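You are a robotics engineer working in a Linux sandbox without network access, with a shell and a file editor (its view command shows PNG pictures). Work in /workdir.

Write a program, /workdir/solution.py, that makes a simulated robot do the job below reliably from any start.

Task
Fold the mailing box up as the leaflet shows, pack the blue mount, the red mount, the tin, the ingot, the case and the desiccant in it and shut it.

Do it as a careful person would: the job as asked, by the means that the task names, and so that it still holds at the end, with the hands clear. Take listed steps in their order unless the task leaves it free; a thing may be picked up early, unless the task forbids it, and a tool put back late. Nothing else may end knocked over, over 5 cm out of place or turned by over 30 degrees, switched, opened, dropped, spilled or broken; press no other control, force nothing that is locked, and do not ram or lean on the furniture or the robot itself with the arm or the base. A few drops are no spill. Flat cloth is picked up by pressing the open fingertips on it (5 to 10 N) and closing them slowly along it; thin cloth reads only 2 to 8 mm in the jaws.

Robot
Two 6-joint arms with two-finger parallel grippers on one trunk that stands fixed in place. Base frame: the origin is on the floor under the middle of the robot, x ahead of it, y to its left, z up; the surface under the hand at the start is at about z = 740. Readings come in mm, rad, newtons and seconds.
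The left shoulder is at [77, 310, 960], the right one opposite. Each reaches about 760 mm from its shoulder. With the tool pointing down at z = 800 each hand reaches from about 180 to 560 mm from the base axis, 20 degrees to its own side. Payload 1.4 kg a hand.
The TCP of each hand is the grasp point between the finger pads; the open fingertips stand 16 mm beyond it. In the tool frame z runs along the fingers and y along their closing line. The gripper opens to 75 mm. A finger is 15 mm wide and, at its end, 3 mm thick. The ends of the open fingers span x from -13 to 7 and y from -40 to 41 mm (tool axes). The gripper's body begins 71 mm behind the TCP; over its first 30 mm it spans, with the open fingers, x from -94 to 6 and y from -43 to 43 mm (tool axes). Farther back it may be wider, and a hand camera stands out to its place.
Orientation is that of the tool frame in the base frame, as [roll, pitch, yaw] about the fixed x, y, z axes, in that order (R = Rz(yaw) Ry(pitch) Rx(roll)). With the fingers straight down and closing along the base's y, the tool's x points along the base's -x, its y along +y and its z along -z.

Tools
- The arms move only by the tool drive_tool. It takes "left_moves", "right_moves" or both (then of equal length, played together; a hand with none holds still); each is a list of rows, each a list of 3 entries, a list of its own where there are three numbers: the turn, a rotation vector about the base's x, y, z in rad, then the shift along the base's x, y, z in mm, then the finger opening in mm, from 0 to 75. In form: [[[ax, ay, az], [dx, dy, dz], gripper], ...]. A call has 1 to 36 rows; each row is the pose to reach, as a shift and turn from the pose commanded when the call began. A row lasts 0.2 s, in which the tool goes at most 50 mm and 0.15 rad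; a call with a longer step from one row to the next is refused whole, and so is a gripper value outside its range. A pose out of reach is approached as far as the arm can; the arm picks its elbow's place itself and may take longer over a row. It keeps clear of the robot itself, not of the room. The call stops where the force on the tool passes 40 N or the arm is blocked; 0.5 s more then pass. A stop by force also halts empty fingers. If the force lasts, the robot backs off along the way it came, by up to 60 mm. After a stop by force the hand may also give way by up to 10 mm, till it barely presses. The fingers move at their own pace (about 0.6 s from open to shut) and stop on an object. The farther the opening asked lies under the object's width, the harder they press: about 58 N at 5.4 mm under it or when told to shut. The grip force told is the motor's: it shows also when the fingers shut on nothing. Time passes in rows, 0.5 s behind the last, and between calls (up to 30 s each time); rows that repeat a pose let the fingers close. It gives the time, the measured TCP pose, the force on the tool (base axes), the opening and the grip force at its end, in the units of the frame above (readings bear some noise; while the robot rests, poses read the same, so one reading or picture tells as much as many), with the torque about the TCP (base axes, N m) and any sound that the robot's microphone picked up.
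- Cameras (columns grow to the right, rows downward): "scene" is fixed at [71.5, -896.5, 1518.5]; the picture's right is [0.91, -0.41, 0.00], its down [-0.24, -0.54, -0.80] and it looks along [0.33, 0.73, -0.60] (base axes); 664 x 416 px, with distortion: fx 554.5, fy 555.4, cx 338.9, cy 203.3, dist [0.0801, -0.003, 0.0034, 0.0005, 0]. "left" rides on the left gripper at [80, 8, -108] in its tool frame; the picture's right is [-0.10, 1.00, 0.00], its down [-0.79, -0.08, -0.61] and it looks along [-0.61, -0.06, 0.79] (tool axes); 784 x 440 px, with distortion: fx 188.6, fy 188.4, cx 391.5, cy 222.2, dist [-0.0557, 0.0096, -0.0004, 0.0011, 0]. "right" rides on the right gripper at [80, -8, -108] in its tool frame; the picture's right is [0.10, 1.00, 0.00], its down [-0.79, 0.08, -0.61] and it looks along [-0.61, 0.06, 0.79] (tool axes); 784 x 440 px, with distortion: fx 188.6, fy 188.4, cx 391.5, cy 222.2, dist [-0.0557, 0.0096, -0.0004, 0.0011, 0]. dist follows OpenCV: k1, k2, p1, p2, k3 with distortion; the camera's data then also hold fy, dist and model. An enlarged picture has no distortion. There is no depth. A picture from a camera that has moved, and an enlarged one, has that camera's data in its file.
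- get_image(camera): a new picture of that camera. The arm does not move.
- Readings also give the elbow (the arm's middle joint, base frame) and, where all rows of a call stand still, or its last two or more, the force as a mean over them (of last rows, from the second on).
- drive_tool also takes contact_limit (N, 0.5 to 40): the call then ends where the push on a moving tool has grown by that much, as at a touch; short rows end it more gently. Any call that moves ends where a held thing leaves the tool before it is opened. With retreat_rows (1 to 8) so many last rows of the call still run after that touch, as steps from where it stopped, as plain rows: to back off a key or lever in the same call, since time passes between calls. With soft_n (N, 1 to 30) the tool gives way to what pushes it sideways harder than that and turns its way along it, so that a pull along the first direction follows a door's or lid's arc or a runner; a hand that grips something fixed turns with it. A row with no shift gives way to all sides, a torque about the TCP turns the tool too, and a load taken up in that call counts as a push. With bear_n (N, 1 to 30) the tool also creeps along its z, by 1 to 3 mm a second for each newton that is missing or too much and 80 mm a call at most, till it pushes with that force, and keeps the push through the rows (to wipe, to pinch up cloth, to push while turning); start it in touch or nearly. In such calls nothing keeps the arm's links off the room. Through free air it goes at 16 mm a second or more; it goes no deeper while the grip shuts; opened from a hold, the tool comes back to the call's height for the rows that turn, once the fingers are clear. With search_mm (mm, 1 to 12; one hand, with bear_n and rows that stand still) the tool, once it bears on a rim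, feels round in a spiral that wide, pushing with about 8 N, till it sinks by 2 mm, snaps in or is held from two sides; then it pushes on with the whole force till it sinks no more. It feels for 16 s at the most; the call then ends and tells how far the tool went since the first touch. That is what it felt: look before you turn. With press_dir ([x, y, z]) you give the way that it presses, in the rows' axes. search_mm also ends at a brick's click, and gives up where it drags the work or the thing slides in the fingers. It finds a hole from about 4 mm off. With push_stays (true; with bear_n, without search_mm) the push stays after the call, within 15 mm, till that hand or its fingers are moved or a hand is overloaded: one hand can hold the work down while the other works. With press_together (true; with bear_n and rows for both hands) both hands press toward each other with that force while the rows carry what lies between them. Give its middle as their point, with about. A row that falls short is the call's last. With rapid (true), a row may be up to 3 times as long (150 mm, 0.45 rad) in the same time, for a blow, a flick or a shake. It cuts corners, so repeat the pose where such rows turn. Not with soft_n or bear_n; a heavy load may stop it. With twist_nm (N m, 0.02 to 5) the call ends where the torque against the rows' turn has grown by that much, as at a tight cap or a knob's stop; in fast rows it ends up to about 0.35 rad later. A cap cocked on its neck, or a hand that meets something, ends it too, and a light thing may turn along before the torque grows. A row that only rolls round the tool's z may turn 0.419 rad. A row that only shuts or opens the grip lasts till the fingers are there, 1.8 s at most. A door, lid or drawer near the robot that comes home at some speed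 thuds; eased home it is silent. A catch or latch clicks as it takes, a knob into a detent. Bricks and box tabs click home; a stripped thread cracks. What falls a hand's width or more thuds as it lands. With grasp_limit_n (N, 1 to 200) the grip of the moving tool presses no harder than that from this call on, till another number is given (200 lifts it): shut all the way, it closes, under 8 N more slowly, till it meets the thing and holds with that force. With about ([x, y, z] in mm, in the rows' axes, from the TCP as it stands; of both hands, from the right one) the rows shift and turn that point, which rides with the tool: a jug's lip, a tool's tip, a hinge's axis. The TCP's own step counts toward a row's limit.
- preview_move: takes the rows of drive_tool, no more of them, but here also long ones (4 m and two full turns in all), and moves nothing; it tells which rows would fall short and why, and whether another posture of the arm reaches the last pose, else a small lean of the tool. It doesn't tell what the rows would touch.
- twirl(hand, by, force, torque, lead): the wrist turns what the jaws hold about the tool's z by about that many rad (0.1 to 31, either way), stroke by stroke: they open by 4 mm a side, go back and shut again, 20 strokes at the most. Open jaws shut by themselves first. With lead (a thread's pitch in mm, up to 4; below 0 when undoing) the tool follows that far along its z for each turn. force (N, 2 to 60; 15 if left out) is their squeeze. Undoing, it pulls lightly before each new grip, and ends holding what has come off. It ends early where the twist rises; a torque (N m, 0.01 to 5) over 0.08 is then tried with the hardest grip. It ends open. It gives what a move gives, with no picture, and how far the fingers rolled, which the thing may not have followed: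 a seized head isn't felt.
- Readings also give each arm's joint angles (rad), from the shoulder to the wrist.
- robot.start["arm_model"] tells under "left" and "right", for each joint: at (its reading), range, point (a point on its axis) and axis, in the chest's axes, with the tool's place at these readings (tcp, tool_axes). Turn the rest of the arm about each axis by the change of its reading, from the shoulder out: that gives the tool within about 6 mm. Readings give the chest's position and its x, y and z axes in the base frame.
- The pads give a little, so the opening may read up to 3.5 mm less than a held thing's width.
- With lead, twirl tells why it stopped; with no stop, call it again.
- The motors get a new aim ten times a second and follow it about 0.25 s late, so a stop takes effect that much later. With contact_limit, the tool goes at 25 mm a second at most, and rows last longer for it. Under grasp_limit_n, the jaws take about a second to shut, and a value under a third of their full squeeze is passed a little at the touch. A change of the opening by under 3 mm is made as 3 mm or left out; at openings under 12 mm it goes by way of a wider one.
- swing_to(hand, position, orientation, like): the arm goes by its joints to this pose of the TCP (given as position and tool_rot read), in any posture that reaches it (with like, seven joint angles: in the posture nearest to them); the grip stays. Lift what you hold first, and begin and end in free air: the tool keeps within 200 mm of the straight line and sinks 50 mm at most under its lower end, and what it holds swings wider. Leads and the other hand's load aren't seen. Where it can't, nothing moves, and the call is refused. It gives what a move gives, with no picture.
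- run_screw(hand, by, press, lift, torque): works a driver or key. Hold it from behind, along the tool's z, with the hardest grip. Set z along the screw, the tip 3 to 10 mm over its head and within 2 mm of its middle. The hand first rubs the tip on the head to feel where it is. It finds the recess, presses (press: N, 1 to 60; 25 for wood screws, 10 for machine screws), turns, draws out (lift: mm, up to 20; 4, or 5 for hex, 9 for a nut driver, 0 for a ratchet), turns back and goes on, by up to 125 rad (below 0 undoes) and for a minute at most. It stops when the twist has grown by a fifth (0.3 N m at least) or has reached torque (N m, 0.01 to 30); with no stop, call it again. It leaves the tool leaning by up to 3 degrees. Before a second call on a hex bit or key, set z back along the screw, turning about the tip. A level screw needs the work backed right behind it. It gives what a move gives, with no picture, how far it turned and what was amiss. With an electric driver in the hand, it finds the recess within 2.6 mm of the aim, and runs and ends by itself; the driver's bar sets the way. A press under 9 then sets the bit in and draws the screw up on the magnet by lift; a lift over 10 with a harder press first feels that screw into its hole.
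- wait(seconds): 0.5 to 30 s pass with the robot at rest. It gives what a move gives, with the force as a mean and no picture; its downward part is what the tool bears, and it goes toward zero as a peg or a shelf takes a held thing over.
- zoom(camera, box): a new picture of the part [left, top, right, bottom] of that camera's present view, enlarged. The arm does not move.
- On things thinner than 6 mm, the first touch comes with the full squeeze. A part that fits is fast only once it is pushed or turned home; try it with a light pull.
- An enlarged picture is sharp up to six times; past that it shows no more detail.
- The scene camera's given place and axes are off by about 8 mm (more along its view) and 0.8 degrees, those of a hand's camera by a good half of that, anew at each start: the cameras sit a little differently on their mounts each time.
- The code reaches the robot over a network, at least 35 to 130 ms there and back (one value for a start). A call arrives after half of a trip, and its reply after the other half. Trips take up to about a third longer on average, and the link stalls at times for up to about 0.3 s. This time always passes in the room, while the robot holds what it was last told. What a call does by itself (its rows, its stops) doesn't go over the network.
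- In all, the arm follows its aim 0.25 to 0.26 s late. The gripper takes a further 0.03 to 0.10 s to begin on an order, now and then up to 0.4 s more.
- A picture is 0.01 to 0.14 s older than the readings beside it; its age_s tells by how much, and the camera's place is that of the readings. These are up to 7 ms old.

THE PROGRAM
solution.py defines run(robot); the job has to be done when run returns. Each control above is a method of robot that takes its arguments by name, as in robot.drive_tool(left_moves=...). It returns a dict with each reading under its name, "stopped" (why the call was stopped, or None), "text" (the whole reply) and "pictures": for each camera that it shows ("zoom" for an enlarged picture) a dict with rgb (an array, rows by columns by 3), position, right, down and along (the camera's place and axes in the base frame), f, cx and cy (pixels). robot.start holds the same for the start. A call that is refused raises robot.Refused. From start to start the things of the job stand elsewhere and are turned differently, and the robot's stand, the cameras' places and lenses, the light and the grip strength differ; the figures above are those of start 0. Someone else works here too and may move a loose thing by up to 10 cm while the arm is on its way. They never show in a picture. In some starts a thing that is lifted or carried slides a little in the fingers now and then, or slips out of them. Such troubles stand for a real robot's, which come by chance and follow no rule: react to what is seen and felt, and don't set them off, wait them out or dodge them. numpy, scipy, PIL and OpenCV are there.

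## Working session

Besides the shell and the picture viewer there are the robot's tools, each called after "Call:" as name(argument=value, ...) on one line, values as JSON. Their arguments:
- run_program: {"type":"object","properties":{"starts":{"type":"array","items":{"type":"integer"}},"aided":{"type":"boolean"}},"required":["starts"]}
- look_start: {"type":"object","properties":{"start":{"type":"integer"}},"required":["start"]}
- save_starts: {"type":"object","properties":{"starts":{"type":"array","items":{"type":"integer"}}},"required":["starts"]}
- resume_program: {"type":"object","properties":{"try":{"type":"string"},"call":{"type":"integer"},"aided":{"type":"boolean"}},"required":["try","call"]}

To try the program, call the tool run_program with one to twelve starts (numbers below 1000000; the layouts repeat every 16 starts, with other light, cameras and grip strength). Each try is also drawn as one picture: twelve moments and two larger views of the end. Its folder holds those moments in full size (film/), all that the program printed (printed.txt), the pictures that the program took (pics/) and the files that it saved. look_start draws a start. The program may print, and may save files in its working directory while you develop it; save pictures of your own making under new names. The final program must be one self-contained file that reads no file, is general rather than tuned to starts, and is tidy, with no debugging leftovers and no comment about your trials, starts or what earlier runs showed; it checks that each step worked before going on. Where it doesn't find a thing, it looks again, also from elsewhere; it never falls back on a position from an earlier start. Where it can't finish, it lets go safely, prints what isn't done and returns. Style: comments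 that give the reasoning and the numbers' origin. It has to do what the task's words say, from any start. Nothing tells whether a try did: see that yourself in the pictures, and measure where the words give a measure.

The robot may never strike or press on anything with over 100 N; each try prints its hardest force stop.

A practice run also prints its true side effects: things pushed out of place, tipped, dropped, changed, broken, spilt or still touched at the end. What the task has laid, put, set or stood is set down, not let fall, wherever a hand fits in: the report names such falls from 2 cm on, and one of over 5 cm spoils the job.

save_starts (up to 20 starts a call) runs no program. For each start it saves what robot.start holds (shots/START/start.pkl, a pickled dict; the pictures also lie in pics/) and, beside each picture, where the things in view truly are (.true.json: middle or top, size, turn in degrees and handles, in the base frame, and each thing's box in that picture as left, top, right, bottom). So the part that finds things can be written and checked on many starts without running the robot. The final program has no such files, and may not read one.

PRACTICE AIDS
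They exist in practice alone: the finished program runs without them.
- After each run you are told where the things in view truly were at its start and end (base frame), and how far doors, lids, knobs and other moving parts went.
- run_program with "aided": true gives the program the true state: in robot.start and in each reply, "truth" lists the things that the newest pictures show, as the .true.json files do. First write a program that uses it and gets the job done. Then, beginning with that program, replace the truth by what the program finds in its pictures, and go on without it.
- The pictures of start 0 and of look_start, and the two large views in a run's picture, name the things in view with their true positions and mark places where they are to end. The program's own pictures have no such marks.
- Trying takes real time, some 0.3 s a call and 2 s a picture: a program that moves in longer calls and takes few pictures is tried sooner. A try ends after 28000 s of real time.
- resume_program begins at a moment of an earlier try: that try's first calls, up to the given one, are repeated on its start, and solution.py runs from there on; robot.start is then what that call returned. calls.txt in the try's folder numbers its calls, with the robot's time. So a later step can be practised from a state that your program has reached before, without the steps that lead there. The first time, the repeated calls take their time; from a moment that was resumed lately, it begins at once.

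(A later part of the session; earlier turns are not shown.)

View /workdir/tmp/m0.png

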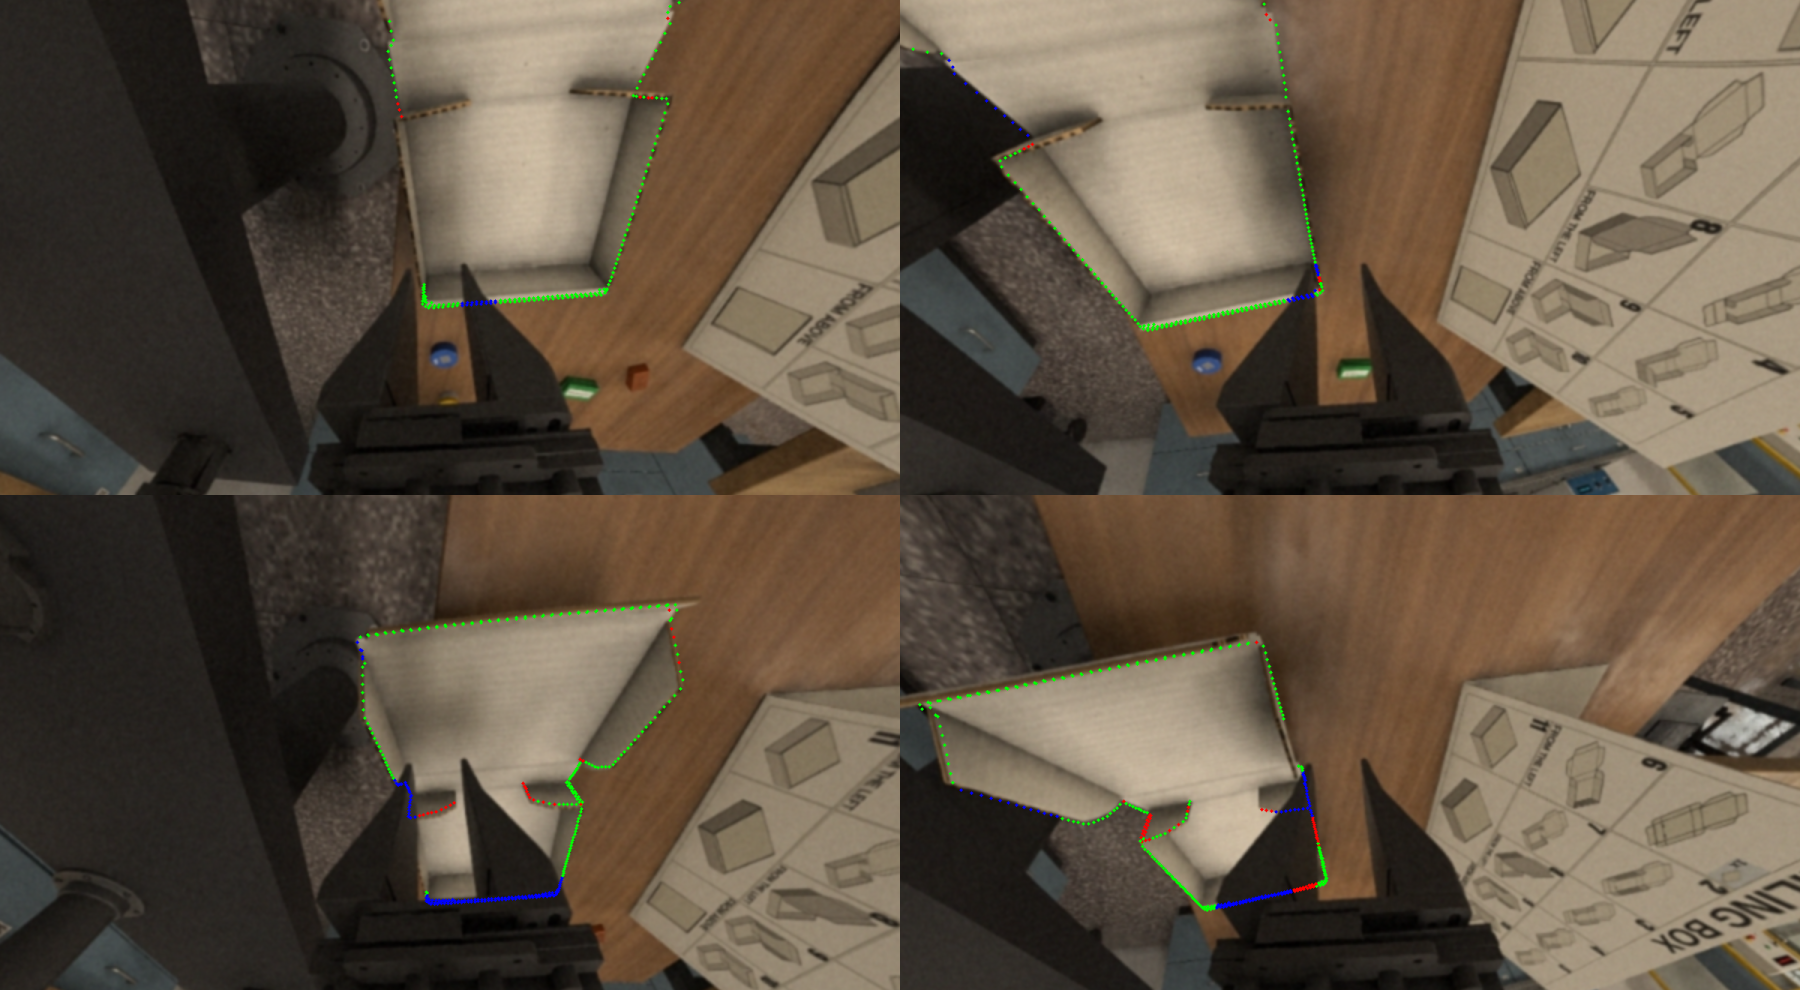

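```bash
cd /workdir && wc -l src/*.py && cat src/a_core.py src/b_box.py
```

```text
  361 src/a_core.py
  142 src/b_box.py
  158 src/c_sight.py
  132 src/d_things.py
  242 src/e_job.py
  209 src/f_carry.py
  232 src/g_fold.py
  159 src/h_steps.py
    4 src/z_run.py
 1639 total
import contextlib
import itertools

import cv2
import numpy as np
from scipy.spatial.transform import Rotation

# Units: mm, N and degrees; only joint angles and rotation vectors are in rad. Poses are 4 x 4.
X, Y, Z = np.eye(3)
TABLE = 740.0
TIP = np.array([-1.0, 0.0, 16.0])  # middle of the fingertips, in the tool frame


class Failed(Exception):
    """A step did not do what it should."""


# ---------------------------------------------------------------- geometry

def sin(degrees):
    return np.sin(np.radians(degrees))


def cos(degrees):
    return np.cos(np.radians(degrees))


def unit(v):
    return v / np.linalg.norm(v, axis=-1, keepdims=True)


def spin(vector):
    """The matrix of a rotation vector."""
    return cv2.Rodrigues(np.asarray(vector, float))[0]


def spin_of(R):
    return Rotation.from_matrix(R).as_rotvec()


def turn(axis, degrees):
    return spin(np.radians(degrees) * np.asarray(axis, float))


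def rigid(R=None, p=(0, 0, 0)):
    M = np.eye(4)
    if R is not None:
        M[:3, :3] = R
    M[:3, 3] = p
    return M


def shift(x, y, z):
    return rigid(None, (x, y, z))


def about(point, R):
    return rigid(R, point - R @ point)


def inv(M):
    return rigid(M[:3, :3].T, -M[:3, :3].T @ M[:3, 3])


def apply(M, points):
    return np.asarray(points, float) @ M[:3, :3].T + M[:3, 3]


def nudge(six):
    """A small pose change from three turns (degrees) and three shifts."""
    return rigid(spin(np.radians(six[:3])), six[3:6])


def nudge_of(M):
    return np.r_[np.degrees(spin_of(M[:3, :3])), M[:3, 3]]


def on_table(x, y, yaw=0.0):
    return rigid(turn(Z, yaw), (x, y, TABLE))


def heading(v):
    return np.degrees(np.arctan2(v[1], v[0]))


def wrap(degrees, period=360):
    return (degrees + period / 2) % period - period / 2


def pointing(along, x_axis):
    """The tool's orientation from the direction of its fingers and of its x axis."""
    return np.column_stack([x_axis, np.cross(along, x_axis), along])


def upright(camera_side, lean=0.0, lean_side=0.0):
    """Fingers down and the camera toward one heading, then the wrist leant toward another."""
    down = pointing(-Z, np.array([cos(camera_side), sin(camera_side), 0]))
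    return turn([-sin(lean_side), cos(lean_side), 0], lean) @ down


def put(R, place, point=TIP):
    """The tool pose that has this orientation and brings a point of the tool to a place."""
    return rigid(R, np.asarray(place, float) - R @ point)


def finger(offset):
    """The tip of the finger that stands this far along the closing line."""
    return TIP + offset * Y


def between(A, B, t, point=TIP):
    R = spin(t * spin_of(B[:3, :3] @ A[:3, :3].T)) @ A[:3, :3]
    return put(R, (1 - t) * apply(A, point) + t * apply(B, point), point)


def gap(A, B):
    """How far two poses lie apart, in mm and in rad."""
    return np.linalg.norm(B[:3, 3] - A[:3, 3]), np.linalg.norm(spin_of(B[:3, :3] @ A[:3, :3].T))


# ---------------------------------------------------------------- the arms

JOINTS = [0, 1, 3, 4, 5, 6]  # the third of the seven listed joints does not move
# Joint stiffness in N m/rad, from how far the tool trails its command under a known force.
STIFFNESS = np.array([80.0, 80.0, 80.0, 10.0, 10.0, 10.0])
# Mean and spread of `Arm.errors` on this make of arm, measured with the hand cameras.
USUAL_ERRORS = np.r_[np.zeros(6), 0.04, 0.07, 0.45, 0.75, 0, -1.2, np.zeros(10)]
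ERROR_SPREAD = np.r_[0.7, 1, 1, 2, 2, 2, 0.05, 0.08, 0.15, 0.25, 0.3, 0.5, 0.1, 14, 6, 5, [0.4] * 3, [5] * 3]
PLAY = np.radians(0.12)  # the first joint trails its reading by this much


def camera_pose(picture):
    axes = np.array([picture['right'], picture['down'], picture['along']]).T
    return rigid(Rotation.from_matrix(axes).as_matrix(), picture['position'])


class Arm:
    """One arm: its kinematics, its errors and the command that it was last given.

    The readings lie some degrees off the truth. `errors` holds what explains that: the offsets
    of the six joints, the sag of four of them per N m, and small shifts of the arm's base and
    of its camera. All poses that go in or out are true ones.
    """

    def __init__(self, name, start):
        model = start['arm_model'][name]
        chest = rigid(None, (0, 0, round(start['chest position'][2])))
        self.name = name
        self.zero = np.array(model['at'])[JOINTS]
        self.low, self.high = np.array(model['range'])[JOINTS].T
        self.points = apply(chest, model['point'])[JOINTS]
        self.axes = unit(np.array(model['axis'])[JOINTS])
        self.tool = chest @ rigid(Rotation.from_matrix(np.array(model['tool_axes']).T).as_matrix(),
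                                  model['tcp'])
        self.errors = USUAL_ERRORS.copy()
        self.joints = self.zero
        self.opening = start[name + '_opening']  # the opening last asked for
        self.read(start)
        self.mount = inv(self.reading) @ camera_pose(start['pictures'][name])
        self.give_in()

    def read(self, reply):
        R = Rotation.from_euler('xyz', reply[self.name + '_tool_rot']).as_matrix()
        self.reading = rigid(R, reply[self.name + '_position'])
        joints = np.array(reply[self.name + '_joint angles'])[JOINTS]
        joints[0] = np.clip(self.joints[0], joints[0] - PLAY, joints[0] + PLAY)
        self.joints = joints
        self.width = reply[self.name + '_opening']

    def give_in(self):
        """After a stop the command lies where the tool is."""
        self.command, self.aim, self.bias = self.reading, self.joints, np.zeros(6)

    def chain(self, q):
        """The tool pose that these joint angles give, with each joint's point and axis."""
        M, points, axes = np.eye(4), [], []
        for point, axis, angle in zip(self.points, self.axes, q - self.zero):
            points.append(apply(M, point))
            axes.append(M[:3, :3] @ axis)
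            M = M @ about(point, spin(axis * angle))
        return M @ self.tool, np.array(points), np.array(axes)

    def bend(self, q, errors):
        """What the true joint angles have over their readings."""
        M, points, axes = self.chain(q)
        # Rough masses in kg of upper arm, forearm, wrist and hand, and the joints that bear each.
        loads = ((1.5, points[1:3].mean(0), 2), (1.0, points[2:4].mean(0), 3),
                 (0.4, points[4], 4), (0.9, apply(M, (-44, 0, -100)), 6))
        torque = np.zeros(6)
        for mass, place, n in loads:
            torque[:n] -= 9.81e-3 * mass * (np.cross(axes[:n], place - points[:n]))[:, 2]
        return np.radians(errors[:6] + np.r_[0, errors[6:10], 0] * torque)

    def pose(self, q=None, errors=None):
        """The true pose of the tool at these readings, by default the present ones."""
        q = self.joints if q is None else q
        errors = self.errors if errors is None else errors
        base = rigid(None, self.points[1])
        return base @ nudge(errors[10:16]) @ inv(base) @ self.chain(q + self.bend(q, errors))[0]

    def eye(self, q=None, errors=None):
        errors = self.errors if errors is None else errors
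        return self.pose(q, errors) @ self.mount @ nudge(errors[16:])

    def solve(self, goal, q=None):
        """The readings that bring the tool to a true pose, and by how many mm they miss it.

        At a joint's end the fingertips' place goes before the tool's direction: a turn of 1 rad
        counts as 100 mm.
        """
        if q is None:  # elbow up, facing the goal
            facing = heading(goal[:3, 3] - self.points[0])
            roll = wrap(facing + 180 - heading(goal[:3, 0]))
            q = np.radians([facing * self.axes[0, 2], 45, 75, 60, 90, roll * self.axes[0, 2]])
        low, high = self.low + 0.015, self.high - 0.015
        q = np.clip(q, low, high)
        base = rigid(None, self.points[1])
        goal = base @ inv(nudge(self.errors[10:16])) @ inv(base) @ goal
        bend, step = self.bend(q, self.errors), np.zeros(6)
        for _ in range(40):
            if np.abs(step).max() > 0.02:
                bend = self.bend(q, self.errors)
            M, points, axes = self.chain(q + bend)
            tip = apply(M, TIP)
            miss = np.r_[apply(goal, TIP) - tip, 100 * spin_of(goal[:3, :3] @ M[:3, :3].T)]
            J = np.vstack([np.cross(axes, tip - points).T, 100 * axes.T])
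            pull = J.T @ miss
            J[:, ((q <= low) & (pull < 0)) | ((q >= high) & (pull > 0))] = 0
            step = np.linalg.solve(J.T @ J + 20 * np.eye(6), J.T @ miss)
            if np.abs(step).max() < 2e-4:
                break
            q = np.clip(q + step * min(1, 0.4 / np.abs(step).max()), low, high)
        return q, np.linalg.norm(miss)

    def spring(self, q, force, point):
        """How far the joints' commands have to lie beyond q to push with this force."""
        M, points, axes = self.chain(q)
        return np.cross(axes, apply(M, point) - points) @ force / 1000 / STIFFNESS

    def margin(self, q):
        return np.degrees(min((q - self.low).min(), (self.high - q).min()))


class Rig:
    """The robot, moved by true poses. Those of `move` are given in the frame `self.frame`."""

    def __init__(self, robot):
        self.robot = robot
        self.left, self.right = Arm('left', robot.start), Arm('right', robot.start)
        self.frame = np.eye(4)
        self.heard = ''

    def call(self, name, **arguments):
        try:
            reply = getattr(self.robot, name)(**arguments)
        except self.robot.Refused as refusal:
            raise Failed(f'{name} was refused: {refusal}') from None
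        if 'left_position' in reply:
            self.left.read(reply)
            self.right.read(reply)
        self.heard += ''.join(line for line in reply['text'].splitlines() if 'heard' in line)
        for arm in (self.left, self.right):
            stopped = f'({arm.name} hand)' in (reply['stopped'] or '')
            if stopped or f'{arm.name} hand out of reach' in reply['text']:
                arm.give_in()
                raise Failed(reply['stopped'] or f'a pose is out of the {arm.name} arm\'s reach')
        return reply

    def wait(self, seconds):
        self.call('wait', seconds=seconds)

    def play(self, arm, rows, **options):
        """Drives through rows of (joint aim, joint bias, opening)."""
        for first in range(0, len(rows), 36):
            moves, start = [], arm.command
            for arm.aim, arm.bias, arm.opening in rows[first:first + 36]:
                arm.command = arm.chain(np.clip(arm.aim + arm.bias, arm.low + 0.01, arm.high - 0.01))[0]
                moves.append([spin_of(arm.command[:3, :3] @ start[:3, :3].T).tolist(),
                              (arm.command[:3, 3] - start[:3, 3]).tolist(),
                              float(np.clip(arm.opening, 0, 75))])
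            self.call('drive_tool', **{arm.name + '_moves': moves}, **options)

    @staticmethod
    def rows(arm, knots, mm, rad):
        """Cuts the way between knots of (aim, bias, opening) into rows of at most mm and rad."""
        rows = []
        for a, b in zip(knots, knots[1:]):
            far, angle = gap(arm.chain(a[0] + a[1])[0], arm.chain(b[0] + b[1])[0])
            n = int(max(far / mm, angle / rad)) + 1
            rows += [[u + (v - u) * (i + 1) / n for u, v in zip(a, b)] for i in range(n)]
        return rows

    def move(self, arm, poses, opening=None, push=None, point=TIP, mm=35, rad=0.12, rest=0,
             **options):
        """Leads the fingertips along straight lines through one pose or several.

        The joints are soft, so a force is made by commanding beyond the pose: `push` is that
        force at `point`. It and `opening` are one for all poses or a list with one for each.
        """
        poses = poses if isinstance(poses, list) else [poses]
        pushes = push if isinstance(push, list) else [push] * len(poses)
        openings = opening if isinstance(opening, list) else [opening] * len(poses)
        at_once = opening is not None and not isinstance(opening, list)
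        knots = [(arm.aim, arm.bias, opening if at_once else arm.opening)]
        here = arm.pose(arm.aim)
        for pose, force, width in zip(poses, pushes, openings):
            goal, (q, bias, was) = self.frame @ pose, knots[-1]
            far, angle = gap(here, goal)
            n = int(max(far / mm, angle / rad)) + 1
            force = np.zeros(3) if force is None else self.frame[:3, :3] @ np.array(force, float)
            for t in np.arange(1, n + 1) / n:
                q, miss = arm.solve(between(here, goal, t, point), q)
                if miss > 20:
                    raise Failed(f'a pose is out of the {arm.name} arm\'s reach')
                knots.append((q, (1 - t) * bias + t * arm.spring(q, force, point),
                              was if width is None else was + t * (width - was)))
            here = goal
        rows = self.rows(arm, knots, min(1.2 * mm, 46), min(1.2 * rad, 0.14))
        self.play(arm, rows + rows[-1:] * rest, **options)

    def steer(self, arm, pose, times=1):
        """Brings the tool to a pose against an unknown load: what it lacks is added to the command."""
        for _ in range(times):
            q = arm.solve(self.frame @ pose, arm.aim)[0]
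            bias = arm.bias + arm.aim - arm.joints
            self.play(arm, self.rows(arm, [(arm.aim, arm.bias, arm.opening), (q, bias, arm.opening)],
                                     6, 0.05))

    def grip(self, arm, opening, rest=2, **options):
        self.play(arm, [(arm.aim, arm.bias, opening)] * (1 + rest), **options)

    def swing(self, arm, goal, opening=None):
        """Goes through free air to a pose of the base frame, by the joints, so that none wraps."""
        q, miss = arm.solve(goal)
        if miss > 60:
            raise Failed(f'a pose is out of the {arm.name} arm\'s reach')
        opening = arm.opening if opening is None else opening
        start, knots = arm.aim, [(arm.aim, arm.bias, opening)]
        floor = min(apply(arm.pose(start), TIP)[2], apply(goal, TIP)[2])
        n = int(np.abs(q - start).max() / 0.1) + 1
        for t in np.arange(1, n + 1) / n:
            way = start + t * (q - start)
            pose = arm.pose(way)
            dip = floor - apply(pose, TIP)[2]
            if dip > 2:
                way = arm.solve(shift(0, 0, dip) @ pose, way)[0]
            knots.append((way, np.zeros(6), opening))
        self.play(arm, self.rows(arm, knots, 44, 0.135))

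    def recover(self, arm):
        """Rows count from the last command, which is not known after a stop: this sets it anew."""
        self.call('swing_to', hand=arm.name, position=arm.command[:3, 3].tolist(),
                  orientation=Rotation.from_matrix(arm.command[:3, :3]).as_euler('xyz').tolist(),
                  like=np.insert(arm.aim, 2, 0).tolist())

    def where(self, arm):
        """The true pose of the tool in `self.frame`."""
        return inv(self.frame) @ arm.pose()

    def tip(self, arm, point=TIP):
        return apply(self.where(arm), point)
# ---------------------------------------------------------------- the box

# The box frame lies on the table under the middle of the box's floor. Its y ("v") runs from the
# front wall to the lid, its x ("u") from the side near the robot to the far one. The outlines
# are those of the flat blank, measured in pictures. A hinge's angle is 0 when it is flat.
CARD = 3.0


class Panel:
    def __init__(self, parent, hinge, out, outline, span):
        self.parent, self.span = parent, span  # span: the angles that its hinge can have
        self.hinge = np.array([*hinge, CARD / 2])
        self.out = np.array([*out, 0.0])  # from the hinge across the panel
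        self.axis = np.cross(self.out, Z)
        self.along = np.abs(self.axis)
        corners = np.array(outline, float)
        if cv2.contourArea(corners.astype(np.float32), True) < 0:
            corners = corners[::-1]
        self.corners = corners
        self.length = ((corners - hinge) @ out).max()
        hull = cv2.convexHull(corners.astype(np.float32))[:, 0].astype(float)
        sides = unit(np.roll(hull, -1, 0) - hull)
        self.walls = np.c_[sides[:, 1], -sides[:, 0]]
        self.limits = (self.walls * hull).sum(1)

    def covers(self, points, margin=0.0):
        return (points[..., :2] @ self.walls.T < self.limits + margin).all(-1)


def make_panels():
    def both(half):
        return half + [(-u, v) for u, v in reversed(half)]

    tabs = [(93.8, -141.3), (91.3, -184), (70, -184), (69, -187), (37, -187), (36, -184)]
    ear = [(100.3, 83.3), (143, 83.3), (143, 119), (133.7, 140), (100.3, 140)]
    wing = [(92.5, 139.5), (104.5, 146.5), (121, 163.5), (132.7, 184.5), (132.7, 275.5), (92.5, 290.5)]
    side = [(96.5, -83.3), (145, -83.3), (145, 83.3), (96.5, 83.3)]
    panels = {
        'floor': Panel(None, (0, 0), (0, 1), both([(96.5, -86.6), (96.5, 86.6)]), (0, 0)),
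        'front wall': Panel('floor', (0, -86.6), (0, -1), both([(97.5, -86.6), (97.5, -134.7)]), (-2, 100)),
        'wall top': Panel('front wall', (0, -134.7), (0, -1), both([(93.8, -134.7), (93.8, -141.3)]), (-10, 100)),
        'inner wall': Panel('wall top', (0, -141.3), (0, -1), both(tabs), (-20, 110)),
        'back wall': Panel('floor', (0, 86.6), (0, 1), both([(97.5, 86.6), (97.5, 134.3)]), (-2, 100)),
        'lid': Panel('back wall', (0, 134.3), (0, 1), both([(92.5, 134.3), (92.5, 297.6)]), (-30, 100)),
        'flap': Panel('lid', (0, 297.6), (0, 1), both([(88, 297.6), (76.6, 337)]), (-2, 120)),
    }
    for name, s in (('near', -1), ('far', 1)):
        panels[name + ' side'] = Panel('floor', (s * 96.5, 0), (s, 0), [(s * u, v) for u, v in side], (-2, 115))
        panels[name + ' wing'] = Panel('lid', (s * 92.5, 215), (s, 0), [(s * u, v) for u, v in wing], (-2, 115))
        for end, t in (('front', -1), ('back', 1)):
            panels[f'{name} {end} ear'] = Panel(name + ' side', (s * 121, t * 83.3), (0, t),
                                                [(s * u, t * v) for u, v in ear], (-12, 120))
    return panels


PANELS = make_panels()
NAMES = list(PANELS)
HINGES = NAMES[1:]


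def lineage(name):
    return [] if name == 'floor' else [name] + lineage(PANELS[name].parent)


def folded(name, angles):
    """Takes a panel's points from the flat blank to where they are in the box frame."""
    M = np.eye(4)
    for link in lineage(name):
        M = about(PANELS[link].hinge, turn(PANELS[link].axis, angles.get(link, 0.0))) @ M
    return M


def rim_points():
    """Points along all outlines: place, outward direction, panel, and whether the edge is cut."""
    rows = []
    for index, (name, panel) in enumerate(PANELS.items()):
        for a, b in zip(panel.corners, np.roll(panel.corners, -1, 0)):
            length = np.linalg.norm(b - a)
            way = (b - a) / length
            out = np.array([way[1], -way[0]])
            for t in np.linspace(3, length - 3, int(length / 5)) if length > 10 else []:
                point = a + t * way
                joined = any(other.covers(point + out) for other in PANELS.values() if other is not panel)
                rows.append([*point, 0, *out, 0, index, not joined])
    rows = np.array(rows)
    return rows[:, :3], rows[:, 3:6], rows[:, 6].astype(int), rows[:, 7] > 0


RIM, RIM_OUT, RIM_PANEL, RIM_CUT = rim_points()
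MOVED_BY = np.array([[hinge in lineage(name) for hinge in HINGES] for name in NAMES])


class Box:
    """What is known of the box: its pose and the angle of each hinge."""

    def __init__(self, pose, angles=None):
        self.pose = pose
        self.angles = dict(angles) if angles else dict.fromkeys(HINGES, 0.0)

    @property
    def place(self):
        return np.array([*self.pose[:2, 3], heading(self.pose[:3, 0])])

    def frames(self):
        frames = {'floor': self.pose}
        for name in HINGES:
            panel = PANELS[name]
            frames[name] = frames[panel.parent] @ about(panel.hinge, turn(panel.axis, self.angles[name]))
        return np.array([frames[name] for name in NAMES])

    def corners(self):
        return np.vstack([apply(M, np.c_[panel.corners, np.full(len(panel.corners), CARD / 2)])
                          for M, panel in zip(self.frames(), PANELS.values())])

    def hits(self, eye, points, frames=None):
        """For each panel, at which share of the way from the eye to each point it is crossed."""
        shares = []
        for M, panel in zip(self.frames() if frames is None else frames, PANELS.values()):
            a = (eye - M[:3, 3]) @ M[:3, :3]
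            d = (points - eye) @ M[:3, :3]
            share = (CARD / 2 - a[2]) / (d[:, 2] + 1e-9)
            shares.append(np.where((share > 0) & panel.covers(a + share[:, None] * d, 0.7), share, np.inf))
        return np.array(shares)

    def edges(self, eye, chosen=slice(None)):
        """The rim points where an eye sees the white face end in a brown cut or in the table.

        Gives their places, outward directions, directions along the edge and panels.
        """
        frames, panel, cut = self.frames(), RIM_PANEL[chosen], RIM_CUT[chosen]
        R, p = frames[panel, :3, :3], frames[panel, :3, 3]
        points = np.einsum('nij,nj->ni', R, RIM[chosen]) + p
        out, normal = np.einsum('nij,nj->ni', R, RIM_OUT[chosen]), R[:, :, 2]
        sight = unit(eye - points)
        facing = (sight * normal).sum(1)
        points = points + CARD * normal * (facing > 0)[:, None]
        own = np.arange(len(NAMES))[:, None] == panel
        hidden = (np.where(own, np.inf, self.hits(eye, points - 2 * out, frames)) < 0.985).any(0)
        beyond = self.hits(eye, points + 4 * out, frames).min(0)
        brown = cut & ((sight * out).sum(1) > 0.3) & (beyond > 0.985)
        seen = ~hidden & (np.abs(facing) > 0.2) & (brown | np.isinf(beyond))
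        return points[seen], out[seen], np.cross(normal, out)[seen], panel[seen]
```

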